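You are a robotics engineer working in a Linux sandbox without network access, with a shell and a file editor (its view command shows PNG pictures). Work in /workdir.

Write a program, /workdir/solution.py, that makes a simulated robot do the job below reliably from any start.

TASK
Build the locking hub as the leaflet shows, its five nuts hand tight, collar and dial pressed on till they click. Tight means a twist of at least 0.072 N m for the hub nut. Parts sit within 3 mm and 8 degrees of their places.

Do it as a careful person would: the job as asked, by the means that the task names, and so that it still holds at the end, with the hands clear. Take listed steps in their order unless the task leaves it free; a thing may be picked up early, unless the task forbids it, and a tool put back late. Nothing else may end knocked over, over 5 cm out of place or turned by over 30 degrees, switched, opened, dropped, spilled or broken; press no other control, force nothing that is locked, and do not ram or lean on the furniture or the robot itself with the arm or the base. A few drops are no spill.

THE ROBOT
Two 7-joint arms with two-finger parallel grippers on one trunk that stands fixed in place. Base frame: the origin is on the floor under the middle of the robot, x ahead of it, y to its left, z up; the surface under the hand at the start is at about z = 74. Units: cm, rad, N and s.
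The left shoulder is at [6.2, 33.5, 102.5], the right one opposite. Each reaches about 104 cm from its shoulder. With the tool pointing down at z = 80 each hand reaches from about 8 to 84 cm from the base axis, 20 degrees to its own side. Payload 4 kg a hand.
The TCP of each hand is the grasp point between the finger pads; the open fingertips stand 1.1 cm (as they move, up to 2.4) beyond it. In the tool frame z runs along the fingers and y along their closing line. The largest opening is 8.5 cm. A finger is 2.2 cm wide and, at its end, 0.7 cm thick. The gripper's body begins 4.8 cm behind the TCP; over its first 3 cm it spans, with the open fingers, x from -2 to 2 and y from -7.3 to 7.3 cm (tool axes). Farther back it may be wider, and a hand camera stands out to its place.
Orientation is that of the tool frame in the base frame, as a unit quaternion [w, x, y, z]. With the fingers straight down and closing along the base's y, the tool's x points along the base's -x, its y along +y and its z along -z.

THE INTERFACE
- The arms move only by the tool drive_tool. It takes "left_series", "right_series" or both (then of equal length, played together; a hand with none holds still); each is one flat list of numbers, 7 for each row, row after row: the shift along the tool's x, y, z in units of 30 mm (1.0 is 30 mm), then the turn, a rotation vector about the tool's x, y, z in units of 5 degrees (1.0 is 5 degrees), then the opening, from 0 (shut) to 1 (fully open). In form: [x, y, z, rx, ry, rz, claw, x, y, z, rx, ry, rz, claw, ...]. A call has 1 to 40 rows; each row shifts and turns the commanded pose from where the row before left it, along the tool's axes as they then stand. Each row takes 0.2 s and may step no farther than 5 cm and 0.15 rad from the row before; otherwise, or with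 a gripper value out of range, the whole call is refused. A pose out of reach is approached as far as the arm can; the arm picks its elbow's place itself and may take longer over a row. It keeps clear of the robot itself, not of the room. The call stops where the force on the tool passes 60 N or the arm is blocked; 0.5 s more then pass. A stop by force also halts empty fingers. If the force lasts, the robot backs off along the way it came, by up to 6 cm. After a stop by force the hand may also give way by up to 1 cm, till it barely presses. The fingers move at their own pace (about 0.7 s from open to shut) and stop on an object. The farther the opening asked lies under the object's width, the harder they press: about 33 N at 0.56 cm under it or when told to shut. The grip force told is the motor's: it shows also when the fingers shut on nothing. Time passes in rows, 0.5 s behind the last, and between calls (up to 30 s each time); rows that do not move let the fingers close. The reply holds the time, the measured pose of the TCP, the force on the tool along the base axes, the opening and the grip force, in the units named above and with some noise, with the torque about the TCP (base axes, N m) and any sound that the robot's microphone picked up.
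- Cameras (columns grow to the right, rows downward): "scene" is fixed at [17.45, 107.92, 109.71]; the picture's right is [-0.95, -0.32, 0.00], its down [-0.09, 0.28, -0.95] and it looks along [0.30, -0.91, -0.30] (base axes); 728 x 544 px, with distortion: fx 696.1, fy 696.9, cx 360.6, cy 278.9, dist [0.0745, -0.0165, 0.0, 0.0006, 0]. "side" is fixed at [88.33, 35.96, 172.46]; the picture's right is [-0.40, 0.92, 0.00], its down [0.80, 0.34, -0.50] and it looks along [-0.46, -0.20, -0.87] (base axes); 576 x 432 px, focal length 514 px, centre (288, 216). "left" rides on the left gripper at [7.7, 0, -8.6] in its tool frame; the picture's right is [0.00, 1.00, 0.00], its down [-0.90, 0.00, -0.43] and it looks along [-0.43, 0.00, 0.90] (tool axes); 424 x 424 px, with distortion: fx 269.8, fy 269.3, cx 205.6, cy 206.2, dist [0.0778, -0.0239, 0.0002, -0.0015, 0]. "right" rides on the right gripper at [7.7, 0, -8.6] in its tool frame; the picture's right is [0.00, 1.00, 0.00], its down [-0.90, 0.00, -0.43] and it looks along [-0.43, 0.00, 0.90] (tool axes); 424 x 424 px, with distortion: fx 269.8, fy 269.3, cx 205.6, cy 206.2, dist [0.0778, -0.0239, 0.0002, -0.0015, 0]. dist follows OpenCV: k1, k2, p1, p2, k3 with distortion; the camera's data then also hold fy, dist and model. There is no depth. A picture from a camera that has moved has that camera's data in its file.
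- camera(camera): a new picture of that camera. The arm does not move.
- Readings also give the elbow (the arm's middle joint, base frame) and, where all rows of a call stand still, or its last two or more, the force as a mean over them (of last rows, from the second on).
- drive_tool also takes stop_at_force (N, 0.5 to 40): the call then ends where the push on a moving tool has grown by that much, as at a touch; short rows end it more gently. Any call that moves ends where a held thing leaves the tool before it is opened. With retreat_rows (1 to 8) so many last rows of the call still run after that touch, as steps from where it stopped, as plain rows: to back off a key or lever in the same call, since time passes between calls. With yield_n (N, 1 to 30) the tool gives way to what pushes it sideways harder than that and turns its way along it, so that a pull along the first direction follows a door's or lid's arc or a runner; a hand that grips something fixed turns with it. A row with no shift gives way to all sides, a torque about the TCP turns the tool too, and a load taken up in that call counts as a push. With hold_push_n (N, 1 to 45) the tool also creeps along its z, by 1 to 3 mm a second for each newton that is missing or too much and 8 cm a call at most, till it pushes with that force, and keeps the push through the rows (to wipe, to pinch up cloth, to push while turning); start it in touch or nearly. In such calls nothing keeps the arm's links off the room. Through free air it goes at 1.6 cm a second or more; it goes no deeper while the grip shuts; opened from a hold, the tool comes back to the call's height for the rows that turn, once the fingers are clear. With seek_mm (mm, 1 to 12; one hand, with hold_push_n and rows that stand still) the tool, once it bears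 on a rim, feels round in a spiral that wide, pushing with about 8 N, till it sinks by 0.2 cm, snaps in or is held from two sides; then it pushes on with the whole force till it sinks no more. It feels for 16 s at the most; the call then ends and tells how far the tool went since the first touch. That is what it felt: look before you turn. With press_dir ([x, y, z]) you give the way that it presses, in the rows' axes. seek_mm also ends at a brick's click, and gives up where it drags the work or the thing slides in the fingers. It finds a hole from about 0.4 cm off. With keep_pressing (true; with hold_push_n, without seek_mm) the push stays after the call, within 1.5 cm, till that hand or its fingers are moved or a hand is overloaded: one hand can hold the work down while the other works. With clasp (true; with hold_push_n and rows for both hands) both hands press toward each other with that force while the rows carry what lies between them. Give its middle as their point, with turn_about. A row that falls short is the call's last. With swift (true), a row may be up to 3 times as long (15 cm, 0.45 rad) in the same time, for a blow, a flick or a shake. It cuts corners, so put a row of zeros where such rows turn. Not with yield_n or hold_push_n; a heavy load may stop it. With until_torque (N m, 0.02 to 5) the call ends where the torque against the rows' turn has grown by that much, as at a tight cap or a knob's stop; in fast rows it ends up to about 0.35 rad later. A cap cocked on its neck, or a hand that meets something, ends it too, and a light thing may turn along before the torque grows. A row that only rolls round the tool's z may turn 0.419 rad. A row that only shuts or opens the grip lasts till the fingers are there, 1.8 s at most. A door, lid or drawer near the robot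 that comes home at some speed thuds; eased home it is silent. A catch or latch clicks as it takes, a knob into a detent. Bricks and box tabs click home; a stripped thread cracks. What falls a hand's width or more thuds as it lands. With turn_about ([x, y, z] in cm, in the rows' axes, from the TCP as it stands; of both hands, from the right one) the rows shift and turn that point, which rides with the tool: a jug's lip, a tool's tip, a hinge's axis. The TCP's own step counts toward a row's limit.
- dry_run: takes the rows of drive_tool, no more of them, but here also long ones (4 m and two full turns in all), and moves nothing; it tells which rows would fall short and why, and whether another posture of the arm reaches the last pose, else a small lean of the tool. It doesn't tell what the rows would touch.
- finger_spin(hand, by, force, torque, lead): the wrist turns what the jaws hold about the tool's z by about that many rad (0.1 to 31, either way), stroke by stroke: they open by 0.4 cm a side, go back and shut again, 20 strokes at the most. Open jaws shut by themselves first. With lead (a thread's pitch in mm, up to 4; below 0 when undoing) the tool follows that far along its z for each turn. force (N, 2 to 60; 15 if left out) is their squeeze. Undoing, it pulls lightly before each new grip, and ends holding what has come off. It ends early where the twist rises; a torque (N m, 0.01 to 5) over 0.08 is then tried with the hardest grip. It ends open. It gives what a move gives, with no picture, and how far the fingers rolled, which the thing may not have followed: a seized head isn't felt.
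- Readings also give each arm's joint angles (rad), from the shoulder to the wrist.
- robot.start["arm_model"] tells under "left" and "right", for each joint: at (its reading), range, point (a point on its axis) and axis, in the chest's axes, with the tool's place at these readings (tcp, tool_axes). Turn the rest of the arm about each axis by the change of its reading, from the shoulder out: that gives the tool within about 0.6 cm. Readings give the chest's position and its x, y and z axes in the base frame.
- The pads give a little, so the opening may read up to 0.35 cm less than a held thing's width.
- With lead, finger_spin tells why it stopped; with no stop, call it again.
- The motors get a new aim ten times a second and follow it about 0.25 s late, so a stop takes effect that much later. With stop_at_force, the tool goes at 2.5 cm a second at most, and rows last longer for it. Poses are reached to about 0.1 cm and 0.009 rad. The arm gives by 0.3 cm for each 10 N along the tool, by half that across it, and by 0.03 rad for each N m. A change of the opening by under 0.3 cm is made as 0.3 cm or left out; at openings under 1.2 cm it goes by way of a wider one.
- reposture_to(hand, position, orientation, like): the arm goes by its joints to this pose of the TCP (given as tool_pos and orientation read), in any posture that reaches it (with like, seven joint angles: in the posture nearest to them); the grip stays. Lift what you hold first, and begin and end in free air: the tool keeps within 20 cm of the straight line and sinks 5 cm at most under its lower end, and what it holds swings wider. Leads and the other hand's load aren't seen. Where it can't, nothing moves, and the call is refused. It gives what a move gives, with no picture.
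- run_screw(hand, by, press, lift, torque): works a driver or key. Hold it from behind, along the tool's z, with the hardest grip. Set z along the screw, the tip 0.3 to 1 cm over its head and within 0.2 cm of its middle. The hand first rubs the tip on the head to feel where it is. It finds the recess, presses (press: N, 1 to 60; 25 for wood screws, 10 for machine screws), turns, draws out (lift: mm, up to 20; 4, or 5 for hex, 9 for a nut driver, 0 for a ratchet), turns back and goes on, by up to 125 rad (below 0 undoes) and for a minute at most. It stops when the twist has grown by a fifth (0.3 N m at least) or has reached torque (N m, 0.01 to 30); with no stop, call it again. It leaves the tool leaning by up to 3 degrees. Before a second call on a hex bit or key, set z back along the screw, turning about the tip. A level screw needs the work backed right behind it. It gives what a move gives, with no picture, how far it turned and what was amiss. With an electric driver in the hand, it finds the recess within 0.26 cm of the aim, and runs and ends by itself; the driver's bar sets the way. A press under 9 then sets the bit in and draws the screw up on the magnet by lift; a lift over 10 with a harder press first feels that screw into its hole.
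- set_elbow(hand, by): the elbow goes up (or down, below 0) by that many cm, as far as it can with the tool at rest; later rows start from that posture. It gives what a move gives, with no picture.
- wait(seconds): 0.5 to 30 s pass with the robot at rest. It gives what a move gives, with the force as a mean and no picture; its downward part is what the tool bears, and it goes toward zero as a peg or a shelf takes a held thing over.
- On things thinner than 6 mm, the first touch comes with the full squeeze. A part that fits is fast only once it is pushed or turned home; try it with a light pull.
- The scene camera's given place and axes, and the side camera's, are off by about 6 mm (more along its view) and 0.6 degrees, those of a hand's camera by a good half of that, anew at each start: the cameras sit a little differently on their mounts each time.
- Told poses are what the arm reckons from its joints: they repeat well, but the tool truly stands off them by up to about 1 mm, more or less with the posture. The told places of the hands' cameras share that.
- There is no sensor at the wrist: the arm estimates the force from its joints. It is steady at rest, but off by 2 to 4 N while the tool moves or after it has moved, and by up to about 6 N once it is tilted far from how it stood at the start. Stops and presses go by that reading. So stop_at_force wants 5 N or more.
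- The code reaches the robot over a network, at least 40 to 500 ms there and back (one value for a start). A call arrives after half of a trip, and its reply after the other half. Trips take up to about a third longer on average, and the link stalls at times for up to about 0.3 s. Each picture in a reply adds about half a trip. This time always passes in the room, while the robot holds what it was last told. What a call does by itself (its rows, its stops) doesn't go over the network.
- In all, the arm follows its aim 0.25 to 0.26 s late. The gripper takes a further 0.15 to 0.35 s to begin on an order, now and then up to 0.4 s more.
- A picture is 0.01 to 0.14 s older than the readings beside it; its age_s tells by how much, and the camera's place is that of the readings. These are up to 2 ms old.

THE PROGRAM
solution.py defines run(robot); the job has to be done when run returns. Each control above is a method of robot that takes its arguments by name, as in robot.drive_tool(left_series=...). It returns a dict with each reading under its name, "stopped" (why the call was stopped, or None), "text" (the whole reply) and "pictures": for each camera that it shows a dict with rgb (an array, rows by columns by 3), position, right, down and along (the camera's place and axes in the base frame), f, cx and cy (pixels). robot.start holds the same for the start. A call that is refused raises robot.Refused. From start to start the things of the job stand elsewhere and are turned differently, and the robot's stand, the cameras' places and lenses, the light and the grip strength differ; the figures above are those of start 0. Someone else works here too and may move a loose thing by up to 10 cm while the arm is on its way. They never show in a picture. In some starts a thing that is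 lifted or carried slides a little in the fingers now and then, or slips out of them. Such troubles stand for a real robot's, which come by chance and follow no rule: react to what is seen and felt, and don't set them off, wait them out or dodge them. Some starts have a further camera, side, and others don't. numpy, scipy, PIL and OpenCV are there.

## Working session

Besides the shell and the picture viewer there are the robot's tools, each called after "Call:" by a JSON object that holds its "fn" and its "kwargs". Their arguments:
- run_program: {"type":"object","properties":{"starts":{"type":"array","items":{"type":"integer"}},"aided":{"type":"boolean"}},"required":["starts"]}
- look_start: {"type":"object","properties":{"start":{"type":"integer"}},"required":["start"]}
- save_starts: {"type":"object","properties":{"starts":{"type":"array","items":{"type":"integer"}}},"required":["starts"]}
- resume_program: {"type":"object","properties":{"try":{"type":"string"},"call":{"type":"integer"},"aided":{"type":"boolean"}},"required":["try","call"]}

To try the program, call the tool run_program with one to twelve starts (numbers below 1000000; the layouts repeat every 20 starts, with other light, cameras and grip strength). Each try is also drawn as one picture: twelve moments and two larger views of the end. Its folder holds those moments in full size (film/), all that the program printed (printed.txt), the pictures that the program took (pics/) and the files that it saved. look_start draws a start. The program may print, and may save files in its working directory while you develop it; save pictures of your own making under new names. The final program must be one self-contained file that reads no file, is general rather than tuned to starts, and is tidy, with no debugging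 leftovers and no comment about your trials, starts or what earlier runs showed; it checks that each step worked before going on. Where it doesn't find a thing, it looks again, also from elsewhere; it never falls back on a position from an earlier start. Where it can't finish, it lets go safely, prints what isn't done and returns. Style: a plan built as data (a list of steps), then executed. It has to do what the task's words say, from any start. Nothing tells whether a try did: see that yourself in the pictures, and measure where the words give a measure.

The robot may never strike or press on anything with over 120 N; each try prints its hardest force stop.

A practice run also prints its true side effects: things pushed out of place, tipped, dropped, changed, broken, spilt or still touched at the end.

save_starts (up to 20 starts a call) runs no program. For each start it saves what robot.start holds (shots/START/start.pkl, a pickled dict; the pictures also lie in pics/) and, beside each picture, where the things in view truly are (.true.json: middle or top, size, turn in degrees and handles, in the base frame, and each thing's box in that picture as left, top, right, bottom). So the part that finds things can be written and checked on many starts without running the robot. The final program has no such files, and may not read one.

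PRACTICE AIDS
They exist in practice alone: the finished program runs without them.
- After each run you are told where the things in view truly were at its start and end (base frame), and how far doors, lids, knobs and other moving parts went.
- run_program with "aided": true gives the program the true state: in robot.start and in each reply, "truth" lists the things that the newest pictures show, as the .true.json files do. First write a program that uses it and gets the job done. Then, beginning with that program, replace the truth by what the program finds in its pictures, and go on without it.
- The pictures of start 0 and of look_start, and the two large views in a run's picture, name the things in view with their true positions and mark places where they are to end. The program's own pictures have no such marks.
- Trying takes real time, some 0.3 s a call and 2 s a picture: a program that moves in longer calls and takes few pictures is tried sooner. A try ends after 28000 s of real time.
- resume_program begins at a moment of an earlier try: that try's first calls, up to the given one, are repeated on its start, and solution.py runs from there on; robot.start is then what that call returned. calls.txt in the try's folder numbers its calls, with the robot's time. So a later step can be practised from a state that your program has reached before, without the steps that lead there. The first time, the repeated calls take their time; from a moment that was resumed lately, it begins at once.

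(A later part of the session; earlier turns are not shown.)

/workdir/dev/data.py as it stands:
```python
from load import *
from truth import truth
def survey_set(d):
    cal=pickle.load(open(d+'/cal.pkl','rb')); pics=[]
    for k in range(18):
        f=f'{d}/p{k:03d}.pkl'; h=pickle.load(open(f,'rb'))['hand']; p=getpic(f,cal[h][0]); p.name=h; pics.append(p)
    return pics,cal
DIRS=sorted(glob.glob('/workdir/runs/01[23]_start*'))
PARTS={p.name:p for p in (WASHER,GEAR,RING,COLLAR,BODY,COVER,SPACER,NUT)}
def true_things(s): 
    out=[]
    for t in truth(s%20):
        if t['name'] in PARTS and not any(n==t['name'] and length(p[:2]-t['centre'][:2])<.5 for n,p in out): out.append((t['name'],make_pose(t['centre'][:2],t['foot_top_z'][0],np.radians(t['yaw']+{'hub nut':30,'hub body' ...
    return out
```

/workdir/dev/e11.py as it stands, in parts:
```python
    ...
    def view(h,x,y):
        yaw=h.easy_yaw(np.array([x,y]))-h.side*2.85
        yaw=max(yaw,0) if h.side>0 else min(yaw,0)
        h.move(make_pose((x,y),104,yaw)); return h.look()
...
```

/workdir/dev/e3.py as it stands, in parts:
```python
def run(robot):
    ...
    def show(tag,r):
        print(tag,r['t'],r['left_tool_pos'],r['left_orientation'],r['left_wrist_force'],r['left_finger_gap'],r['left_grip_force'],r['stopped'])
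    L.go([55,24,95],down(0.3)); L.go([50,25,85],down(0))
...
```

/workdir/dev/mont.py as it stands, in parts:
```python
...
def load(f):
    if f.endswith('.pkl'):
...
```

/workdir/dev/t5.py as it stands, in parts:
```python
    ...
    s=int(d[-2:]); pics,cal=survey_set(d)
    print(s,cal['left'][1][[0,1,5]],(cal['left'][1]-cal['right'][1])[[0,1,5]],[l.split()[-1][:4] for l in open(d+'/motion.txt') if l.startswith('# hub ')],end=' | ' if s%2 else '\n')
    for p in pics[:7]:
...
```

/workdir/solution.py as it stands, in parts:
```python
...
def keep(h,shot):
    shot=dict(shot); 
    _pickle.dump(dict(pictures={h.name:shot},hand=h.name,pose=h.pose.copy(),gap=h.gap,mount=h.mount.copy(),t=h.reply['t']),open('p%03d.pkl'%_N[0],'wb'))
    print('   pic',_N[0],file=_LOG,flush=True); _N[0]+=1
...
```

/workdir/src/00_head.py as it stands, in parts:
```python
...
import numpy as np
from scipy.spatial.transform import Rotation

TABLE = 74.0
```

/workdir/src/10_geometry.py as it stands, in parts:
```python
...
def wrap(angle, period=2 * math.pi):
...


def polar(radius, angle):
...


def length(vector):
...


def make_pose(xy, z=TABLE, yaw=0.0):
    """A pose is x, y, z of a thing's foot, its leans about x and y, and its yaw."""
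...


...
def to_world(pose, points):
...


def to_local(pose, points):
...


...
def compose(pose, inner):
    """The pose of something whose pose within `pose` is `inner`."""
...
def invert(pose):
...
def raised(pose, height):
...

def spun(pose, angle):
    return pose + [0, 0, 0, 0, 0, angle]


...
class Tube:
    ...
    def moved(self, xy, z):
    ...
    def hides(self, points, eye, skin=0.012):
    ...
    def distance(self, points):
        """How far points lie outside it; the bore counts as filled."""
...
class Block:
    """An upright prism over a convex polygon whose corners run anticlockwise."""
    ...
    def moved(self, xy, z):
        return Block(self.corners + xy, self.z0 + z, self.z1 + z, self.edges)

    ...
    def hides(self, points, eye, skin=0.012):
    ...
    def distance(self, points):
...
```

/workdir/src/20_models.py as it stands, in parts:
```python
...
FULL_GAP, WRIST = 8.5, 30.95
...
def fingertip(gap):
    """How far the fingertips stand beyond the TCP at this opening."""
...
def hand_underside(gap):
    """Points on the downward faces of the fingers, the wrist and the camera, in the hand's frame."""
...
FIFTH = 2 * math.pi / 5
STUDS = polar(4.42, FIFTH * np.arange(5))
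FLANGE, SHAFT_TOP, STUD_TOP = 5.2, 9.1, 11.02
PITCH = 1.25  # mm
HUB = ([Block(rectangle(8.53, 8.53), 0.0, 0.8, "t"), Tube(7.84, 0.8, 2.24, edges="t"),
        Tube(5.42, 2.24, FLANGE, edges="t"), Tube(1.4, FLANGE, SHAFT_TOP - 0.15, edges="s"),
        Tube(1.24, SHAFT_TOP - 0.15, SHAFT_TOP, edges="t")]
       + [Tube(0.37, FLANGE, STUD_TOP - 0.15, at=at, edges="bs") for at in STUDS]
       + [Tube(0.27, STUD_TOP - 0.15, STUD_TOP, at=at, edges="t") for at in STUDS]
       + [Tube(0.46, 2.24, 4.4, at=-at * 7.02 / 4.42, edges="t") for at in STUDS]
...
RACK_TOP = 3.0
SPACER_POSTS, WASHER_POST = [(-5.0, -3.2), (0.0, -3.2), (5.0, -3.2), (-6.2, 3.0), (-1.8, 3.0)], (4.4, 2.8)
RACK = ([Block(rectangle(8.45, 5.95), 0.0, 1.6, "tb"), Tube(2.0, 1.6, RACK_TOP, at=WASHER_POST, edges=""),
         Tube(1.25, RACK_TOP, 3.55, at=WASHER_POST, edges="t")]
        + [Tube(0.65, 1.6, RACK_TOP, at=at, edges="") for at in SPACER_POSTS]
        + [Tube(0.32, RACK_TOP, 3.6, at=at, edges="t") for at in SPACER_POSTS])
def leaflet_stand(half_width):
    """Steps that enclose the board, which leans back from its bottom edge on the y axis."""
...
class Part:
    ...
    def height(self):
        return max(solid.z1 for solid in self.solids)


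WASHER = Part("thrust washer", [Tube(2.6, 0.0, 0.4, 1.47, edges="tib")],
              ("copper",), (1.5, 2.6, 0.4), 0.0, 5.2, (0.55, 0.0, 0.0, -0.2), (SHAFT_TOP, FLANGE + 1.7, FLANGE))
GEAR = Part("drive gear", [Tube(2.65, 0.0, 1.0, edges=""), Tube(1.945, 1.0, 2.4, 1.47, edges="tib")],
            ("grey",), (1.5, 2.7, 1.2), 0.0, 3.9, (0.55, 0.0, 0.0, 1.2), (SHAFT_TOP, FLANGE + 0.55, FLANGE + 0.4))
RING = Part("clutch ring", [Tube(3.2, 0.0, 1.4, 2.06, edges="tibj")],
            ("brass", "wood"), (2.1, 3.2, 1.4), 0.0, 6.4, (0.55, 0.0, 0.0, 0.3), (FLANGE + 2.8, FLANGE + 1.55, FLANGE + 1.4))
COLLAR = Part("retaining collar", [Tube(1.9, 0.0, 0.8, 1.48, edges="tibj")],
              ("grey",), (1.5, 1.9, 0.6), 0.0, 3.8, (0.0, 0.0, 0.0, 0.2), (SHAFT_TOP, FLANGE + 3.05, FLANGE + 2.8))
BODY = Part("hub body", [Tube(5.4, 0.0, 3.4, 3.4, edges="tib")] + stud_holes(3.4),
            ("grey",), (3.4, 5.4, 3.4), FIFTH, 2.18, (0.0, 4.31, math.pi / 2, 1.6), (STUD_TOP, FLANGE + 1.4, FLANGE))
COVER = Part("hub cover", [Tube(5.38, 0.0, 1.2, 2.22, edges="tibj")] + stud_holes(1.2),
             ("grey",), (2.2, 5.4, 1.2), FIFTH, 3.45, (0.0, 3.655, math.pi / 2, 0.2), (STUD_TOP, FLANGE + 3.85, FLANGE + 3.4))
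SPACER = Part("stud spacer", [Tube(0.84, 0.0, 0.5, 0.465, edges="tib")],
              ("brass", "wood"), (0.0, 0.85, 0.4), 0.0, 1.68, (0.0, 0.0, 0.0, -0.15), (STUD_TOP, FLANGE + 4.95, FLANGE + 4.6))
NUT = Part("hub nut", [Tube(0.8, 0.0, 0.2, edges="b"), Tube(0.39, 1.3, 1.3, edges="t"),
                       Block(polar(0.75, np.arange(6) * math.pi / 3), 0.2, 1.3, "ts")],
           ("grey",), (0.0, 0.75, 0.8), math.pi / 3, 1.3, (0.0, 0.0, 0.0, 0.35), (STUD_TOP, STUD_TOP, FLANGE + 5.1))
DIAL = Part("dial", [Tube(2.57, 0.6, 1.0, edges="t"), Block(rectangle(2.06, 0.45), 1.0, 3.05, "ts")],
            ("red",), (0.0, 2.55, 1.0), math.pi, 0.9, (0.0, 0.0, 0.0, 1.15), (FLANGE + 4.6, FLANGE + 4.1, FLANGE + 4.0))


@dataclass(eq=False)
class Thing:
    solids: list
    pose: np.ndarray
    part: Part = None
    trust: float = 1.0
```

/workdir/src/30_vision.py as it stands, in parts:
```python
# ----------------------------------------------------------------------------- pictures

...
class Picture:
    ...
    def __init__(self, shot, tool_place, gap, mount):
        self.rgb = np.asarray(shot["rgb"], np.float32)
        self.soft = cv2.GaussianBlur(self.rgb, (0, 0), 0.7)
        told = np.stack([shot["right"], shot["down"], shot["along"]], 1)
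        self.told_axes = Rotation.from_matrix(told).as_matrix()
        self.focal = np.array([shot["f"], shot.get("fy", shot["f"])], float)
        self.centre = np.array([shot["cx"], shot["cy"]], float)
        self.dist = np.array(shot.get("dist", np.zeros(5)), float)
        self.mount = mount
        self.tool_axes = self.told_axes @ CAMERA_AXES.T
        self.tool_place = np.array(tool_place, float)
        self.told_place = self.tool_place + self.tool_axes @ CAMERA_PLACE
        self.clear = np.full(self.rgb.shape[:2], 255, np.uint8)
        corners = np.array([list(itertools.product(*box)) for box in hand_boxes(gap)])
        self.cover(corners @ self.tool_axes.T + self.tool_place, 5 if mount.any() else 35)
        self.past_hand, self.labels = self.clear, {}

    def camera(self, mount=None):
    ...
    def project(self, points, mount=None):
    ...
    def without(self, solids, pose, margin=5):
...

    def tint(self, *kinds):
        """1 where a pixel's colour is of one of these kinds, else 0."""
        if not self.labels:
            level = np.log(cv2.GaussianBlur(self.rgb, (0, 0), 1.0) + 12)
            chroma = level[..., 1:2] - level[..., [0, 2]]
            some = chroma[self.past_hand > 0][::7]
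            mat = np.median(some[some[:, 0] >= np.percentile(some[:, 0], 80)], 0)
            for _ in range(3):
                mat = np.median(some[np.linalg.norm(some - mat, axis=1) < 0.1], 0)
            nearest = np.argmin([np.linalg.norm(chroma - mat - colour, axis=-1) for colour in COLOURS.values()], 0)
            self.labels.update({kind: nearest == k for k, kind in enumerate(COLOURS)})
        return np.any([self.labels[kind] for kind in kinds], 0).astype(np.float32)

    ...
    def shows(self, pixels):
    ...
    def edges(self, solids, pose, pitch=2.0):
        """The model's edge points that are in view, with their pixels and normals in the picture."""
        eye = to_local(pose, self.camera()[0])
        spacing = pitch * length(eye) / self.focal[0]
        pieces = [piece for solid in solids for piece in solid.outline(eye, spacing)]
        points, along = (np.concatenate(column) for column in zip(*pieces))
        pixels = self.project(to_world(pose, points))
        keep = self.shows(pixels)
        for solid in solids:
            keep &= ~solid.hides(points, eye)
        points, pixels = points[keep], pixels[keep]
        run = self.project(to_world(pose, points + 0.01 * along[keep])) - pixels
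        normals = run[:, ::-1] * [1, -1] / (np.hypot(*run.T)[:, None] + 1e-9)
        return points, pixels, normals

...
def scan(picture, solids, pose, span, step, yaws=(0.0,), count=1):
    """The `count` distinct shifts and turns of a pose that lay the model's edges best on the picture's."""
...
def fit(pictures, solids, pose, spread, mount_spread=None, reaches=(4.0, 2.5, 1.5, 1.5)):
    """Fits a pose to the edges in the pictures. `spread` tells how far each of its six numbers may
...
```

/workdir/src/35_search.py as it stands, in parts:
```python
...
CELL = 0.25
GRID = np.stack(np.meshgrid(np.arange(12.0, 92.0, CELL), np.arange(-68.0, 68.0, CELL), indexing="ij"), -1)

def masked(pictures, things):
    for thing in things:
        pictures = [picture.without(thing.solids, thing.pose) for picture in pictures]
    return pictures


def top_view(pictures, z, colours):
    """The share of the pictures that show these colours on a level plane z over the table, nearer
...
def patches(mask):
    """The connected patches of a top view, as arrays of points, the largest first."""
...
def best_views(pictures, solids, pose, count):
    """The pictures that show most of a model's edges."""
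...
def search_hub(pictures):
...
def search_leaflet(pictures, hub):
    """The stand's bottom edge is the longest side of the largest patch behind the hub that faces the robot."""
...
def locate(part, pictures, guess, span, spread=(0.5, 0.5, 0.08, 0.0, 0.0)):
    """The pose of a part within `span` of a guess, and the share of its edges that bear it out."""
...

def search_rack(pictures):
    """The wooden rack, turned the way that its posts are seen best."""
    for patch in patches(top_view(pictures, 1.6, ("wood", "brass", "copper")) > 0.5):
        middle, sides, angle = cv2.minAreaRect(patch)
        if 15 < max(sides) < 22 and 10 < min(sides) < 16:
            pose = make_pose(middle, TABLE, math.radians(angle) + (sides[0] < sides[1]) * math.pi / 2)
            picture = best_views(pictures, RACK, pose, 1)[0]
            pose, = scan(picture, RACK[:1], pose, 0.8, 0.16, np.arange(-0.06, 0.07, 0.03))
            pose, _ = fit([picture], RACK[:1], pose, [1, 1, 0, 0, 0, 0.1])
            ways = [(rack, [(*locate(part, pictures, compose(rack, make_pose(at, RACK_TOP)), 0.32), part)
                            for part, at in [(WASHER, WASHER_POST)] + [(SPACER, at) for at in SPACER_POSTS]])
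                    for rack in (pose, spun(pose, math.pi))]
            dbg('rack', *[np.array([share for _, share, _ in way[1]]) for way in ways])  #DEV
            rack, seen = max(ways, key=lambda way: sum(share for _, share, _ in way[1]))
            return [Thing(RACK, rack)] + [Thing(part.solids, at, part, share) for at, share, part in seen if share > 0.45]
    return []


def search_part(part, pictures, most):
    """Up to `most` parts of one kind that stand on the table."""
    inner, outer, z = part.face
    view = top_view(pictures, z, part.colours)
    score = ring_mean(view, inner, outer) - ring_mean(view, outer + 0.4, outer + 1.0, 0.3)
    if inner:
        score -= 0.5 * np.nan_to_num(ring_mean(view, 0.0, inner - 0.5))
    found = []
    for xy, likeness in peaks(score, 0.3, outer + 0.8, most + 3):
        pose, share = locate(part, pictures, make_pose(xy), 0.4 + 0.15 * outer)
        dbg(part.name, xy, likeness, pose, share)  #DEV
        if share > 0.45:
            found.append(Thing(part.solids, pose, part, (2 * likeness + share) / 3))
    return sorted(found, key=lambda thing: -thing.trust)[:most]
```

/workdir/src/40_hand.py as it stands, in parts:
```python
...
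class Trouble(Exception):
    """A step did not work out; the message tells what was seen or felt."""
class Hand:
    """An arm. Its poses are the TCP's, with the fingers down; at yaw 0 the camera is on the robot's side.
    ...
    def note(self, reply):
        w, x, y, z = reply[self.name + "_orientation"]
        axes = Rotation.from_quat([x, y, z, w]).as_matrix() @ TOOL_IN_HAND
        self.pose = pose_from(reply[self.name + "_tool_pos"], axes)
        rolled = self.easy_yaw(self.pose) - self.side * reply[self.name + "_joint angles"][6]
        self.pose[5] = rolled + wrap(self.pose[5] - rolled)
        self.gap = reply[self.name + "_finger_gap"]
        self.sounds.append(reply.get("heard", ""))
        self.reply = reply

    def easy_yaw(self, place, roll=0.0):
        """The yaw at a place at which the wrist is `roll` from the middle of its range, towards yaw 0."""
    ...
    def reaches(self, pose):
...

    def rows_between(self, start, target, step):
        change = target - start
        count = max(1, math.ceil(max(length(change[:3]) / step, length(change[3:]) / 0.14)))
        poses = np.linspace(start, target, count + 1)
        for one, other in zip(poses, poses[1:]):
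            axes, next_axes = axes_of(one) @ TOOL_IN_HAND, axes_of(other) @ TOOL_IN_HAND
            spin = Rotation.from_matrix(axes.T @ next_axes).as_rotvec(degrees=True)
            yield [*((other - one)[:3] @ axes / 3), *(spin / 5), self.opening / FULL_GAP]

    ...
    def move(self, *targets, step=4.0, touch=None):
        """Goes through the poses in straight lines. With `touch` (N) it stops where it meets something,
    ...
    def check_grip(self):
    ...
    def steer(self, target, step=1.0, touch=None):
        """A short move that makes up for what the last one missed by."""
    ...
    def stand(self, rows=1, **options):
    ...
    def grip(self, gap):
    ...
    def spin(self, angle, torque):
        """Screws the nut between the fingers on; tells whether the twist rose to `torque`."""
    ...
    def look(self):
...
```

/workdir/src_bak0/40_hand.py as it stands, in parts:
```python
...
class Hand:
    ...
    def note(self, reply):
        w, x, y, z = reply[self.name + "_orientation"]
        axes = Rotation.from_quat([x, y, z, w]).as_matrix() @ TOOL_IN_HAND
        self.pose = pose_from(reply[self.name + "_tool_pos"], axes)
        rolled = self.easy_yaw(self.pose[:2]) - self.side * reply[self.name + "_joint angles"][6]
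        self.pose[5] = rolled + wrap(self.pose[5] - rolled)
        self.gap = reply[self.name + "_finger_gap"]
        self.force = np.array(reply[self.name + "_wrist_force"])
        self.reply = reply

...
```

```bash
cd /workdir && sed -i 's/5.2, 9.1, 11.02/5.2, 9.1, 11.08/' src/20_models.py && python - <<'E'
p='src/10_geometry.py'; s=open(p).read()
s=s.replace('''        return Block(self.corners + xy, self.z0 + z, self.z1 + z, self.edges)''','''        """Its turn at the new place is not known, so its edges no longer count."""
        return Block(self.corners + xy, self.z0 + z, self.z1 + z, "")''')
s=s.replace('def spun(','''def lean_of(pose):
    return length(pose[3:5])


def spun(''')
open(p,'w').write(s)
p='src/30_vision.py'; s=open(p).read()
s=s.replace("self.past_hand, self.labels = self.clear, {}","self.past_hand, self.labels, self.screens = self.clear, {}, []")
s=s.replace('''    def tint(self''','''    def behind(self, solids, pose):
        """The same picture, in which edges that these solids hide are not looked for."""
        rest = copy.copy(self)
        rest.screens = [(solids, pose)]
        return rest

    def tint(self''')
s=s.replace('''        pixels = self.project(to_world(pose, points))
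        keep = self.shows(pixels)
        for solid in solids:
            keep &= ~solid.hides(points, eye)
''','''        places = to_world(pose, points)
        pixels = self.project(places)
        keep = self.shows(pixels)
        for screen, frame in [(solids, pose)] + self.screens:
            local, eye = to_local(frame, places), to_local(frame, self.camera()[0])
            for solid in screen:
                keep &= ~solid.hides(local, eye)
''')
open(p,'w').write(s)
p='src/20_models.py'; s=open(p).read()
s=s.replace('''        return max(solid.z1 for solid in self.solids)
''','''        return max(solid.z1 for solid in self.solids)

    @property
    def hull(self):
        return np.concatenate([solid.hull() for solid in self.solids])
''')
s=s.replace('''@dataclass(eq=False)
class Thing:''','''STOCK = {BODY: 1, COVER: 1, RING: 1, DIAL: 1, COLLAR: 1, GEAR: 1, WASHER: 1, NUT: 5, SPACER: 5}


@dataclass(eq=False)
class Thing:''').replace('FLANGE + 4.0))\n\n\nSTOCK','FLANGE + 4.0))\nSTOCK')
s=s.replace('''    trust: float = 1.0
''','''    trust: float = 1.0
    post: tuple = None
''')
s=s.replace('RACK = (','POSTS = {WASHER_POST: 0}\nRACK = (') if False else s
open(p,'w').write(s)
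p='src/35_search.py'; s=open(p).read()
a=s.index('def search_rack('); b=s.index('def search_part(')
s=s[:a]+'''def search_rack(pictures, posts, last):
    """The wooden rack and the parts on these of its posts. It is turned as it was at its `last` pose,
    or else the way in which the parts are seen best."""
    for patch in patches(top_view(pictures, 1.6, ("wood", "brass", "copper")) > 0.5):
        middle, sides, angle = cv2.minAreaRect(patch)
        if 15 < max(sides) < 22 and 10 < min(sides) < 16:
            pose = make_pose(middle, TABLE, math.radians(angle) + (sides[0] < sides[1]) * math.pi / 2)
            picture = best_views(pictures, RACK, pose, 1)[0]
            pose, = scan(picture, RACK[:1], pose, 0.8, 0.16, np.arange(-0.06, 0.07, 0.03))
            pose, _ = fit([picture], RACK[:1], pose, [1, 1, 0, 0, 0, 0.1])
            ways = []
            for rack in (pose, spun(pose, math.pi)):
                if last is None or abs(wrap(rack[5] - last[5])) <= math.pi / 2:
                    ways.append([Thing(RACK, rack)])
                    for post, part in posts.items():
                        at, share = locate(part, pictures, compose(rack, make_pose(post, RACK_TOP)), 0.32)
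                        ways[-1].append(Thing(part.solids, at, part, share, post))
            dbg('rack', *[np.array([thing.trust for thing in way]) for way in ways])  #DEV
            return [thing for thing in max(ways, key=lambda way: sum(thing.trust for thing in way)) if thing.trust > 0.4]
    return []


'''+s[b:]
s=s.replace('''def masked(''','''def cells(points):
    """The row and column of each point in a top view."""
    return np.clip(np.round((points[:, :2] - GRID[0, 0]) / CELL).astype(int), 0, np.array(GRID.shape[:2]) - 1)


def masked(''')
open(p,'w').write(s)
E
cat > src/45_bench.py <<'E'
# ----------------------------------------------------------------------------- what is on the table

class Bench:
    """The hub with what is built on it, and the other things as they were last seen."""

    def __init__(self, hub_pose):
        self.hub = Thing(list(HUB), hub_pose)
        self.built, self.others, self.doubts = [], [], []
        self.posts = {WASHER_POST: WASHER, **{post: SPACER for post in SPACER_POSTS}}
        self.leaflet = self.rack_pose = self.bare = None

    def update(self, pictures):
        """Finds everything that is not built in yet, large things first."""
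        self.bare = top_view(pictures, 0.0, ("mat",)) > 0.6
        pictures = masked(pictures, [self.hub])
        self.leaflet = search_leaflet(pictures, self.hub.pose) or self.leaflet
        self.others = [self.leaflet] if self.leaflet else []
        pictures = masked(pictures, self.others)
        found = search_rack(pictures, self.posts, self.rack_pose)
        self.rack_pose = found[0].pose if found else self.rack_pose
        for part, count in STOCK.items():
            self.others += found
            pictures = masked(pictures, found)
            missing = count - sum(step.part is part for step in self.built)
            found = search_part(part, pictures, missing) if missing else []
        self.others += found

    def loose(self, part):
        """The parts of this kind that are most to be trusted; a place where one was missed counts less."""
        def trust(thing):
            return thing.trust - 0.4 * sum(length(thing.pose[:2] - place) < 1.0 for place in self.doubts)

        things = [thing for thing in self.others if thing.part is part]
        return [thing for thing in things if trust(thing) > max(map(trust, things)) - 0.25]

    def take(self, thing):
        self.others.remove(thing)
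        self.posts.pop(thing.post, None)

    def build(self, step):
        self.built.append(step)
        self.hub.solids += [solid.moved(step.site[:2], step.part.heights[2]) for solid in step.part.solids]

    def crowding(self, points, but):
        """A cost that grows as these points come near any thing but one, and the least room that they leave."""
        room = np.array([solid.distance(local).min() for thing in [self.hub] + self.others if thing is not but
                         and length(thing.pose[:2] - points[0, :2]) < 40
                         for local in [to_local(thing.pose, points)] for solid in thing.solids] + [9.0])
        return np.square(np.maximum(1.5 - room, 0)).sum(), room.min()

    def heights(self):
        """A top view of how high things stand, widened by a margin."""
        tops = np.full(GRID.shape[:2], TABLE, np.float32)
        hulls = [to_world(thing.pose, solid.hull()) for thing in [self.hub] + self.others for solid in thing.solids]
        for hull in sorted(hulls, key=lambda hull: hull[:, 2].max()):
            cv2.fillConvexPoly(tops, cv2.convexHull(cells(hull)[:, ::-1].astype(np.int32)), float(hull[:, 2].max()))
        return cv2.dilate(tops, cv2.getStructuringElement(cv2.MORPH_ELLIPSE, (13, 13)))

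    def free_spot(self, hand, radius):
        """A bare place within easy reach, near the hand, with room round a part of this radius."""
        free = (self.bare & (self.heights() <= TABLE)).astype(np.uint8)
        room = cv2.distanceTransform(free, cv2.DIST_L2, 5) * CELL
        stretch = np.linalg.norm(GRID - hand.shoulder[:2], axis=-1)
        cost = (np.linalg.norm(GRID - hand.pose[:2], axis=-1) + 20 * np.maximum(radius + 4.0 - room, 0)
                + 20 * np.maximum(np.abs(stretch - 46) - 14, 0) + 20 * np.maximum(-hand.side * GRID[..., 1] - 10, 0))
        return GRID[np.unravel_index(cost.argmin(), cost.shape)]


@dataclass(eq=False)
class Grasp:
    """A way to take a thing. A makeshift one only serves to bring it to a place with more room."""
    hand: Hand
    thing: Thing
    held: np.ndarray
    turn: float
    makeshift: bool
    cost: float = 0.0

    @property
    def pose(self):
        return compose(spun(self.thing.pose, self.turn), invert(self.held))


def pose_in_hand(part, foot, flip=1, shift=0.0, lean=0.0):
    """The pose of a part in the hand that takes it with its foot at this height."""
    x, y, yaw, tips = part.grip
    tips = max(tips, TABLE + 0.08 - foot) + 1.1 * abs(lean)
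    between_tips = np.array([0.0, 0.0, -fingertip(part.width), 0.0, lean, 0.0])
    return compose(between_tips, make_pose((x + shift, y * flip), -tips, yaw * flip))


def grasps(bench, thing, hand, variants):
    part = thing.part
    underside = hand_underside(part.width + PLAY)
    period = part.period or 0.2
    for (shift, lean), flip in itertools.product(variants, (1, -1) if part.grip[1] else (1,)):
        held = pose_in_hand(part, thing.pose[2], flip, shift, lean)
        middle = period * round((hand.easy_yaw(thing.pose) + held[5] - thing.pose[5]) / period)
        for turn_by in middle + period * np.arange(-round(2.5 / period), round(2.5 / period) + 1):
            grasp = Grasp(hand, thing, held, turn_by, bool(shift or lean))
            pose = grasp.pose
            if hand.reaches(pose):
                crowding, room = bench.crowding(to_world(pose, underside), thing)
                if room > 0.15:
                    grasp.cost = (crowding + 0.15 * abs(pose[5] - hand.easy_yaw(pose, 1.6)) + abs(shift) + 8 * abs(lean)
                                  + 0.1 * max(-hand.side * pose[1], 0) + 0.004 * length(pose[:2] - hand.pose[:2]))
                    yield grasp


def best_grasp(bench, things, hands):
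    """The roomiest proper grasp; failing that, one that is off centre or leans."""
    for variants in ([(0.0, 0.0)], [(-0.6, 0.0), (0.6, 0.0), (0.0, -0.1), (0.0, 0.1), (0.0, -0.3), (0.0, 0.3)]):
        found = [grasp for thing in things for hand in hands for grasp in grasps(bench, thing, hand, variants)]
        if found:
            return min(found, key=lambda grasp: grasp.cost)
    raise Trouble("no hand can get at it" if things else "it is not in sight")


E
cat > src/50_job.py <<'E'
# ----------------------------------------------------------------------------- skills

class Job:
    def __init__(self, robot):
        self.hands = [Hand(robot, "right"), Hand(robot, "left")]
        self.bench, self.surveys = None, 0

    # ---- getting about

    def travel(self, hand, goal):
        """Swings round the shoulder to a pose, as high as it takes to clear all that is known to be there."""
        ends = np.array([hand.aim, goal])
        away = ends[:, :2] - hand.shoulder[:2]
        count = math.ceil(max(length(goal[:3] - hand.aim[:3]) / 3.0, abs(goal[5] - hand.aim[5]) / 0.12, 1)) + 1
        way = np.linspace(*ends, count)
        way[:, :2] = hand.shoulder[:2] + polar(np.linspace(*np.hypot(*away.T), count),
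                                               np.linspace(*np.arctan2(away[:, 1], away[:, 0]), count))
        if self.bench:
            tops = np.maximum(self.bench.heights(), TABLE + BODY.height) + 1.2
            outline = hand.outline()
            least = [pose[2] + (tops[tuple(cells(points).T)] - points[:, 2]).max()
                     for pose in way for points in [to_world(pose, outline)]]
            way[:, 2] = np.maximum(way[:, 2], maximum_filter1d(least, 3))
        if way[0, 2] > hand.aim[2] + 0.2:
            hand.move(way[0], step=1.5)
        hand.move(*way[1:], step=2.5 if hand.part else 4.0)
        if way[-1, 2] > goal[2] + 0.01 and hand.move(goal, step=1.0, touch=8):
            raise Trouble(f"the {hand.name} hand met something on its way down")

    def park(self, hand, far=False):
        place = np.array([30.0, 66.0 * hand.side] if far else [40.0, 52.0 * hand.side])
        if hand.side * (hand.aim[1] - place[1]) < -1.0 or hand.aim[2] < 107.0:
            self.travel(hand, make_pose(place, 108.0, hand.easy_yaw(place, 1.6)))

    def make_room(self, hand, place):
        """Parks the other hand, farther off if this one is to reach across."""
        other = self.hands[hand is self.hands[0]]
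        self.park(other, far=other.side * place[1] > 15.0)

    # ---- looking

    def survey(self):
        """Pictures of the whole table; each survey takes them from somewhat different places."""
        shift = polar(4.0 * bool(self.surveys), 2.4 * self.surveys)
        self.surveys += 1
        pictures = []
        for hand in self.hands:
            self.make_room(hand, (0.0, 0.0))
            hand.opening = FULL_GAP
            for x, y, roll in ((45 - 11 * hand.side, 0, 2.3), (64, 38 * hand.side, 0.0), (45, 38 * hand.side, 0.0)):
                place = shift + (x, y)
                self.travel(hand, make_pose(place, 106.0, hand.easy_yaw(place, roll)))
                pictures.append(hand.look())
        return pictures

    def calibrate(self, hand, hub):
        """Looks at the hub from all round: that tells both where it is and how the camera sits."""
        self.make_room(hand, hub)
        pictures, poses = [], []
        for roll, height, back in ((2.4, 26, 0), (2.4, 15.5, 0), (1.4, 16, 4), (0.4, 15.5, 0), (-0.7, 15.5, 0), (-0.7, 24, 0)):
            yaw = hand.easy_yaw(hub, roll)
            self.travel(hand, make_pose(hub[:2] - polar(back, yaw), TABLE + height, yaw))
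            hand.mount[:] = 0.0
            pictures.append(hand.look())
            poses.append(fit(pictures[-1:], HUB, scan(pictures[-1], HUB, hub, 1.3, 0.12)[0], [1, 1, 1, 0, 0, 0.1])[0])
        terms = np.vstack([np.c_[np.eye(3)[:, :2], -picture.told_axes] for picture in pictures])
        solved = np.linalg.lstsq(terms, (np.array(poses)[:, :3] - [0, 0, TABLE]).ravel(), rcond=None)[0]
        hand.mount[:3] = solved[2:]
        start = make_pose(solved[:2], TABLE, np.median(np.array(poses)[:, 5]))
        hand.hub, share = fit(pictures, HUB, start, [1, 1, 0, 0, 0, 0.1], [0.4] * 3 + [0.007] * 3)
        dbg("hub", hand.name, hand.hub, hand.mount, share)  #DEV
        if share < 0.5:
            raise Trouble(f"the {hand.name} camera's views of the hub do not agree")

    def inspect(self, hand, thing, span):
        """Measures a thing from close by."""
        picture = hand.look().behind(self.bench.hub.solids, hand.hub)
        pose, share = locate(thing.part, [picture], thing.pose, span)
        dbg("seen", thing.part.name, pose, pose[:2] - thing.pose[:2], share)  #DEV
        if share < 0.45:
            self.bench.doubts.append(thing.pose[:2])
            raise Trouble(f"the {thing.part.name} is not where it was seen")
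        thing.pose = pose

    def see_held(self, hand):
        """Measures how the part lies in the fingers."""
        part, picture = hand.part, hand.look()
        guess = compose(hand.pose, hand.held)
        pose, share = fit([picture], part.solids, guess, [0.2, 0.2, 0.05, 0.03, 0.03, 0.1 * bool(part.period)])
        hand.held = compose(invert(hand.pose), pose)
        dbg("held", hand.held, share, hand.gap)  #DEV
        if share < 0.35:
            raise Trouble(f"the {part.name} is not seen between the fingers")
        return picture.without(part.solids, pose)

    def see_seated(self, hand, step, height=None):
        """Looks down on the hub; tells how far over its seat a part lies, or None if it is not seen there."""
        part, hub = step.part, self.bench.hub
        hand.opening = FULL_GAP
        place = compose(hand.hub, step.site)[:2]
        self.travel(hand, make_pose(place, TABLE + 16.5, hand.easy_yaw(place, 1.6)))
        picture = hand.look()
        base, _ = fit([picture], hub.solids, hand.hub, [0.1, 0.1, 0.03, 0, 0, 0.005], reaches=(2.5, 1.5, 1.5))
        seat = compose(base, raised(step.site, part.heights[2]))
        pose, share = locate(part, [picture.behind(hub.solids, base)], seat, 0.0, (0.03, 0.03, 0.3, 0.02, 0.02))
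        dbg("seated", part.name, pose - seat, share)  #DEV
        return pose[2] - seat[2] if share > 0.4 else None

    # ---- handling

    def pick(self, part):
        """Takes up a part of this kind; tells with which grasp."""
        grasp = best_grasp(self.bench, self.bench.loose(part), self.hands)
        hand, thing, depth = grasp.hand, grasp.thing, part.height - part.grip[3]
        self.make_room(hand, thing.pose)
        hand.opening = part.width + PLAY
        self.travel(hand, raised(grasp.pose, depth + 4.0))
        self.inspect(hand, thing, 1.0)
        grasp = best_grasp(self.bench, [thing], [hand])
        dbg("grasp", hand.name, grasp.pose, grasp.cost, grasp.makeshift)  #DEV
        self.travel(hand, raised(grasp.pose, depth + 2.0))
        if hand.steer(raised(grasp.pose, depth + 0.4), touch=8):
            raise Trouble(f"the fingers met something over the {part.name}")
        self.inspect(hand, thing, 0.16)
        if hand.steer(grasp.pose, 0.4, touch=8) and hand.pose[2] > grasp.pose[2] + 0.2:
            raise Trouble(f"the fingers met something beside the {part.name}")
        hand.grip(0.0)
        hand.part, hand.held = part, grasp.held.copy()
        hand.held[[0, 2]] = compose(invert(hand.pose), thing.pose)[[0, 2]]
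        hand.check_grip()
        self.bench.take(thing)
        hand.move(raised(hand.aim, 1.5), step=0.5)
        self.see_held(hand)
        return grasp

    def let_go(self, hand):
        """Opens the fingers a little and draws them straight up."""
        part, hand.part = hand.part, None
        hand.grip(part.width + 0.7)
        hand.move(raised(hand.aim, part.height + 1.0), step=1.0)

    def set_down(self, hand):
        part = hand.part
        spot = self.bench.free_spot(hand, np.abs(part.hull[:, :2]).max())
        roll = hand.side * (hand.easy_yaw(hand.aim) - hand.aim[5])
        pose = make_pose(spot, TABLE, hand.easy_yaw(spot, np.clip(roll, -1.8, 1.8)) + hand.held[5])
        target = compose(pose, invert(hand.held))
        self.travel(hand, raised(target, 1.5))
        hand.move(raised(target, -0.5), step=0.2, touch=6)
        self.let_go(hand)
        self.bench.others.append(Thing(part.solids, pose, part, trust=1.5))

    def fetch(self, part):
        """Ends with the part in a proper grasp."""
        grasp = self.pick(part)
        if grasp.makeshift:
            self.set_down(grasp.hand)
            grasp = self.pick(part)
        return grasp.hand

    def offer(self, hand, step):
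        """Holds the part just over its mate, in line with it. Returns the hand's pose that would seat it."""
        part = step.part
        entry, _, seat = part.heights
        period = math.pi if part is DIAL else FIFTH
        wanted = hand.easy_yaw(hand.hub, 1.3) + hand.held[5] - hand.hub[5] - step.site[5]
        site = spun(step.site, period * round(wanted / period))

        def hand_pose(hub, height):
            held = hand.held * [1, 1, 1, 0, 0, 1] if part is NUT else hand.held
            return compose(compose(hub, raised(site, height)), invert(held))

        self.make_room(hand, hand.hub)
        self.travel(hand, hand_pose(hand.hub, STUD_TOP + 2.0))
        self.see_held(hand)
        hand.steer(hand_pose(hand.hub, entry + 1.2), touch=8)
        picture = self.see_held(hand)
        hub, share = fit([picture], self.bench.hub.solids, hand.hub, [0.1, 0.1, 0.1, 0, 0, 0.005], reaches=(2.5, 1.5, 1.5))
        dbg("hub now", hub - hand.hub, share)  #DEV
        hand.steer(hand_pose(hub, entry + 0.6), 0.3, touch=8)
        hand.steer(hand_pose(hub, entry + 0.2), 0.2, touch=8)
        dbg("miss", hand.pose - hand_pose(hub, entry + 0.2))  #DEV
        return hand_pose(hub, seat)

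    def lower(self, hand, target):
        """Slides the part down over its mate, and feels for the way where it catches."""
        hand.steer(target, 0.2, touch=10)
        for _ in range(3):
            dbg("lowered", hand.pose - target)  #DEV
            if hand.pose[2] < target[2] + 0.3:
                return
            hand.stand(3, hold_push_n=8, seek_mm=3)
            hand.move(raised(hand.aim, target[2] - hand.pose[2]), step=0.2, touch=10)
        raise Trouble(f"the {hand.part.name} does not slide down")

    def press(self, hand):
        """From a light touch, presses harder and harder till it clicks."""
        touching = hand.aim
        for force in (24, 34, 45, 45):
            if "snap" in " ".join(hand.sounds):
                break
            hand.move(raised(touching, 0.15), step=0.2)
            hand.stand(5, hold_push_n=force)
            dbg("press", force, hand.pose - touching, hand.sounds[-1])  #DEV
        hand.move(touching, step=0.2)
        if "snap" not in " ".join(hand.sounds):
            raise Trouble("no click was heard")

    def recover(self):
        """Frees the hands and looks the table over afresh."""
        for hand in self.hands:
            if hand.part:
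                try:
                    hand.check_grip()
                    self.set_down(hand)
                except Trouble:
                    self.let_go(hand)
        for hand in sorted(self.hands, key=lambda hand: hand.aim[2]):
            self.park(hand)
        if self.bench:
            self.bench.update(self.survey())


# ----------------------------------------------------------------------------- steps

def find_things(job, step):
    pictures = job.survey()
    hub = search_hub(pictures)
    if hub is None:
        raise Trouble("the hub is not in sight")
    job.bench = Bench(hub)
    for hand in job.hands[::-1]:
        job.calibrate(hand, hub)
    job.bench.hub.pose = np.mean([hand.hub for hand in job.hands], 0)
    job.bench.update(pictures)
    dbg("things", *[(t.part.name[-6:] if t.part else "-", t.pose[[0, 1, 5]].round(1), round(float(t.trust), 2)) for t in job.bench.others])  #DEV


def confirm(job, hand, step, within=0.3):
    over = job.see_seated(hand, step)
    if over is None or abs(over) > within:
        raise Trouble(f"the {step.part.name} is not seen on its seat")
    job.bench.build(step)


def slide_on(job, step):
    hand = job.fetch(step.part)
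    _, release, seat = step.part.heights
    job.lower(hand, raised(job.offer(hand, step), release - seat))
    job.let_go(hand)
    confirm(job, hand, step)


def snap_collar(job, step):
    """The collar would slide in the fingers, so it is let go and pressed home with the fingertips."""
    hand = job.fetch(COLLAR)
    hand.sounds.clear()
    _, release, seat = COLLAR.heights
    seated = job.offer(hand, step)
    job.lower(hand, raised(seated, release - seat))
    on_top = make_pose(compose(seated, hand.held)[:2], TABLE + seat + COLLAR.height + fingertip(3.1), seated[5])
    job.let_go(hand)
    hand.grip(3.1)
    hand.steer(raised(on_top, 0.9))
    hand.steer(raised(on_top, 0.5), 0.3)
    hand.steer(raised(on_top, -0.4), 0.08, touch=6)
    dbg("touch", hand.pose - on_top)  #DEV
    job.press(hand)
    hand.move(raised(hand.aim, 1.5), step=0.5)
    confirm(job, hand, step)


def screw_on(job, step):
    hand = job.fetch(NUT)
    entry, _, seat = NUT.heights
    seated = job.offer(hand, step)
    touched = hand.steer(raised(seated, entry - seat - 0.55), 0.08, touch=6)
    dbg("touch", hand.pose - seated, touched)  #DEV
    if not touched:
        raise Trouble("the nut did not meet the stud")
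    for _ in range(5):
        tight = hand.spin(25, NUT_TORQUE)
        dbg("spin", hand.pose - seated, hand.reply["fingers rolled"], hand.reply["stopped"])  #DEV
        if tight and float(hand.reply["fingers rolled"]) < 0.5 or hand.pose[2] < seated[2] - 0.3:
            break
    job.let_go(hand)
    if not tight:
        raise Trouble("the nut did not come tight")
    confirm(job, hand, step)


def snap_dial(job, step):
    hand = job.fetch(DIAL)
    hand.sounds.clear()
    seated = job.offer(hand, step)
    job.lower(hand, raised(seated, 0.1))
    job.press(hand)
    job.let_go(hand)
    confirm(job, hand, step)


@dataclass(frozen=True, eq=False)
class Step:
    title: str
    action: object
    part: Part = None
    site: np.ndarray = None     # in the hub's frame


AXLE = make_pose((0.0, 0.0), 0.0)
PLAN = [
    Step("find the hub and the parts", find_things),
    Step("thrust washer onto the shaft", slide_on, WASHER, AXLE),
    Step("drive gear onto the shaft", slide_on, GEAR, AXLE),
    Step("clutch ring onto the gear", slide_on, RING, AXLE),
    Step("retaining collar pressed onto the shaft", snap_collar, COLLAR, AXLE),
    Step("hub body over the studs", slide_on, BODY, AXLE),
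    Step("hub cover over the studs", slide_on, COVER, AXLE),
    *[Step(f"spacer onto stud {k + 1}", slide_on, SPACER, make_pose(STUDS[k], 0.0)) for k in range(5)],
    *[Step(f"nut tight on stud {k + 1}", screw_on, NUT, make_pose(STUDS[k], 0.0)) for k in (0, 2, 4, 1, 3)],
    Step("dial pressed into the cover", snap_dial, DIAL, spun(AXLE, math.pi / 2)),
]


def carry_out(job, step, refused):
    for attempt in range(ATTEMPTS):
        try:
            if attempt:
                job.recover()
            stamp(job, step)  #DEV
            step.action(job, step)
            return True
        except (Trouble, refused) as trouble:
            print(f"{step.title}: {trouble}")
            stamp(job, step, trouble)  #DEV
    return False


def run(robot):
    job = Job(robot)
    left = list(PLAN)
    left = resume(job, left)  #DEV
    while left and carry_out(job, left[0], robot.Refused):
        left.pop(0)
    for hand in job.hands:
        job.park(hand)
    print("Not done: " + "; ".join(step.title for step in left) if left else "The hub is built.")
E
python - <<'E'
p='/workdir/src/00_head.py'; s=open(p).read()
s=s.replace('from scipy.spatial','from scipy.ndimage import maximum_filter1d\nfrom scipy.spatial').replace('TABLE = 74.0\n','''TABLE = 74.0        # cm
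PLAY = 1.3          # cm that the fingers open beyond a part's width to take it
NUT_TORQUE = 0.2    # N m
ATTEMPTS = 3
''')
open(p,'w').write(s)
p='/workdir/src/40_hand.py'; s=open(p).read()
s=s.replace('''    def rows_between(''','''    def outline(self):
        """The lowest points of the hand and of what it holds."""
        if self.part:
            return np.r_[hand_underside(self.gap), to_world(self.held, self.part.hull)]
        return np.r_[hand_underside(self.gap), hand_underside(self.opening)]

    def rows_between(''')
open(p,'w').write(s)
E
cat > dev/hooks.py <<'E'
import pickle as _pickle, os as _os
_N=[0]; _CALLS=[0]; _T=[0.0]
np.set_printoptions(suppress=True,linewidth=250,precision=3,legacy='1.25')
_LOG=open('motion.txt','a')
def log(h,options):
    r=h.reply; _CALLS[0]+=1; _T[0]=r['t']
    print('c%d t%.1f'%(_CALLS[0],r['t']),h.name[0],'pose',h.pose,'err',h.pose-h.aim,'gap',h.gap,'F',r.get(h.name+'_wrist_force'),r.get(h.name+'_grip_force'),'q',r[h.name+'_joint angles'],options,'|',said(r),file=_LOG,flush=True)
def keep(h,reply):
    _CALLS[0]+=1
    shot=dict(reply['pictures'][h.name]); T=reply.get('truth')
    _pickle.dump(dict(pictures={h.name:shot},hand=h.name,pose=h.pose.copy(),gap=h.gap,mount=h.mount.copy(),t=h.reply['t'],truth=T,hub=h.hub,part=h.part and h.part.name,held=h.held,call=_CALLS[0]),open('p%03d.pkl'%_N[0],'wb'))
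    print('c%d   pic'%_CALLS[0],_N[0],file=_LOG,flush=True); _N[0]+=1
    if T and h.part:
        for t in T:
            if t['name']==h.part.name and length(np.array(t['centre'])-h.pose[:3])<8:
                print('# true in hand',to_local(h.pose,np.array(t['centre']))-[0,0,h.part.height/2],'tilt',t.get('tilt'),'yaw',round(wrap(np.radians(t['yaw'])-h.pose[5]),3),file=_LOG,flush=True)
def dbg(*a):
    print('# [%d]'%(_N[0]-1),*[np.round(x,3) if isinstance(x,(np.ndarray,float,np.floating)) else x for x in a],file=_LOG,flush=True)
def said(r): return ' '.join(l for l in r['text'].split('\n') if not l.startswith(('left_','right_','left j','right j','chest','t:','truth')))[:300]
def stamp(job,step,trouble=None):
    print('## call',_CALLS[0],'t',_T[0],step.title,'TROUBLE %s'%trouble if trouble else '',file=_LOG,flush=True)
    if not trouble:
        idx=lambda st:PLAN.index(st)
        b=job.bench
        S=dict(step=idx(step),calls=_CALLS[0],surveys=job.surveys,hands=[(h.mount,h.hub,h.aim,h.opening) for h in job.hands],
               bench=b and dict(hub=b.hub.pose,built=[idx(s) for s in b.built],others=[(t.part and t.part.name,t.pose,t.trust,t.post,None if t.part else 'rack' if t.solids is RACK else t.solids[0].corners[0,1]) for t in b.others],posts=list(b.posts),rack=b.rack_pose,bare=np.packbits(b.bare)))
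        _pickle.dump(S,open('state%04d.pkl'%_CALLS[0],'wb'))
def resume(job,left):
    f='/workdir/dev/resume.txt'
    if job.hands[0].robot.start['t']<1 or not _os.path.exists(f): return left
    S=_pickle.load(open(open(f).read().strip(),'rb')); _CALLS[0]=S['calls']; job.surveys=S['surveys']
    for h,(m,hub,aim,o) in zip(job.hands,S['hands']): h.mount,h.hub,h.aim,h.opening=m,hub,aim,o
    B=S['bench']; b=job.bench=Bench(B['hub']); P={p.name:p for p in STOCK}
    for k in B['built']: b.build(PLAN[k])
    for n,pose,tr,post,x in B['others']:
        t=Thing(P[n].solids,pose,P[n],tr,post) if n else Thing(RACK,pose) if isinstance(x,str) else Thing(leaflet_stand(x),pose)
        if not n and not isinstance(x,str): b.leaflet=t
        b.others.append(t)
    b.posts={k:v for k,v in b.posts.items() if k in B['posts']}; b.rack_pose=B['rack']; b.bare=np.unpackbits(B['bare'])[:GRID[...,0].size].reshape(GRID.shape[:2])>0
    return PLAN[S['step']:]
E
cat > dev/t9.py <<'E'
import load
from data import *
import time
load.dbg=lambda *a:None
class Rob: pass
for d in DIRS:
    s=int(d[-2:]); pics,cal=survey_set(d); r=Rob(); r.start=pickle.load(open(f'/workdir/shots/{s%20}/start.pkl','rb'))
    hands=[Hand(r,'right'),Hand(r,'left')]
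    b=Bench(cal['left'][1]); b.update(pics[:6]); t=time.time(); out=[]
    for st in PLAN[1:]:
        try:
            g=best_grasp(b,b.loose(st.part),hands); b.take(g.thing); room=b.crowding(to_world(g.pose,hand_underside(st.part.width+PLAY)),None)[1]
            if g.makeshift or room<.5 or g.hand.side*g.pose[1]<-5: out.append((st.part.name[-6:],g.hand.name[0],g.pose.round(2),round(room,2),g.makeshift))
        except Trouble as e: out.append((st.part.name,str(e)))
        b.build(st)
    print(s,*out,'left over',[(t.part.name,t.pose[:2],t.trust) for t in b.others if t.part],round(time.time()-t,1))
E
cd dev && python t9.py 2>&1 | sed 's/array//g; s/np.float..//g; s/  */ /g'
```

```text
41 ('e gear', 'r', ([26.85, 23.16, 77.46, 0. , 0. , -0.2 ]), (5.63), False) ('ub nut', 'l', ([57.99, 5.59, 76.8 , 0. , 0. , 3.35]), (0.48), True) ('hub nut', 'no hand can get at it') left over [('hub nut', ([49.009, 1.271]), (0.90099496))] 2.9
42 ('e gear', 'r', ([27.31, 34.73, 77.46, 0. , 0. , -0.2 ]), (4.78), False) left over [('stud spacer', ([ 20.18 , -50.116]), (0.5051318)), ('stud spacer', ([ 20.623, -52.732]), (0.4792041))] 2.7
43 ('hub nut', 'no hand can get at it') left over [('hub nut', ([56.961, -2.003]), (0.91625494))] 1.8
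44 ('ub nut', 'l', ([68.4 , 4.7 , 76.8 , 0. , 0. , 0.43]), (0.46), False) ('hub nut', 'no hand can get at it') left over [('hub nut', ([65.04 , 1.183]), (0.9271316))] 2.4
45 left over [] 2.3
46 ('ub nut', 'l', ([58.04, -0.13, 76.8 , 0. , 0. , 3.01]), (0.67), True) left over [] 1.9
47 left over [] 1.9
48 left over [] 2.7
49 left over [] 1.8
50 ('collar', 'r', ([29.43, 31.91, 76.48, 0. , 0. , -0.4 ]), (6.06), False) ('ub nut', 'l', ([53.13, 8.42, 76.8 , 0. , 0. , 3.4 ]), (0.5), False) ('ub nut', 'l', ([ 27.91, -26.6 , 76.8 , 0. , 0. , 0.4 ]), (1.43), False) left over [('stud spacer', ([85.106, -1.225]), (0.51387537))] 2.0
51 left over [] 2.7
52 left over [] 2.0
53 left over [] 2.5
54 ('ub nut', 'l', ([57.89, 10.52, 76.8 , 0. , 0. , 3.04]), (0.54), True) left over [] 2.7
55 ('ub nut', 'l', ([ 26.65, -20.27, 76.8 , 0. , 0. , 0.22]), (3.6), False) left over [] 2.2
56 left over [] 1.7
57 left over [] 2.3
58 ('hub nut', 'no hand can get at it') left over [('hub nut', ([62.239, 10.291]), (0.8929262))] 2.7
59 ('ub nut', 'l', ([ 23.27, -32.55, 76.8 , 0. , 0. , 0.27]), (5.11), False) ('dial', 'r', ([ 28.43, -43.35, 77.6 , 0. , 0. , -2.17]), (7.4), True) left over [] 2.7
60 ('hub nut', 'no hand can get at it') left over [('hub nut', ([37.97 , 16.841]), (0.97162706))] 2.9
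```

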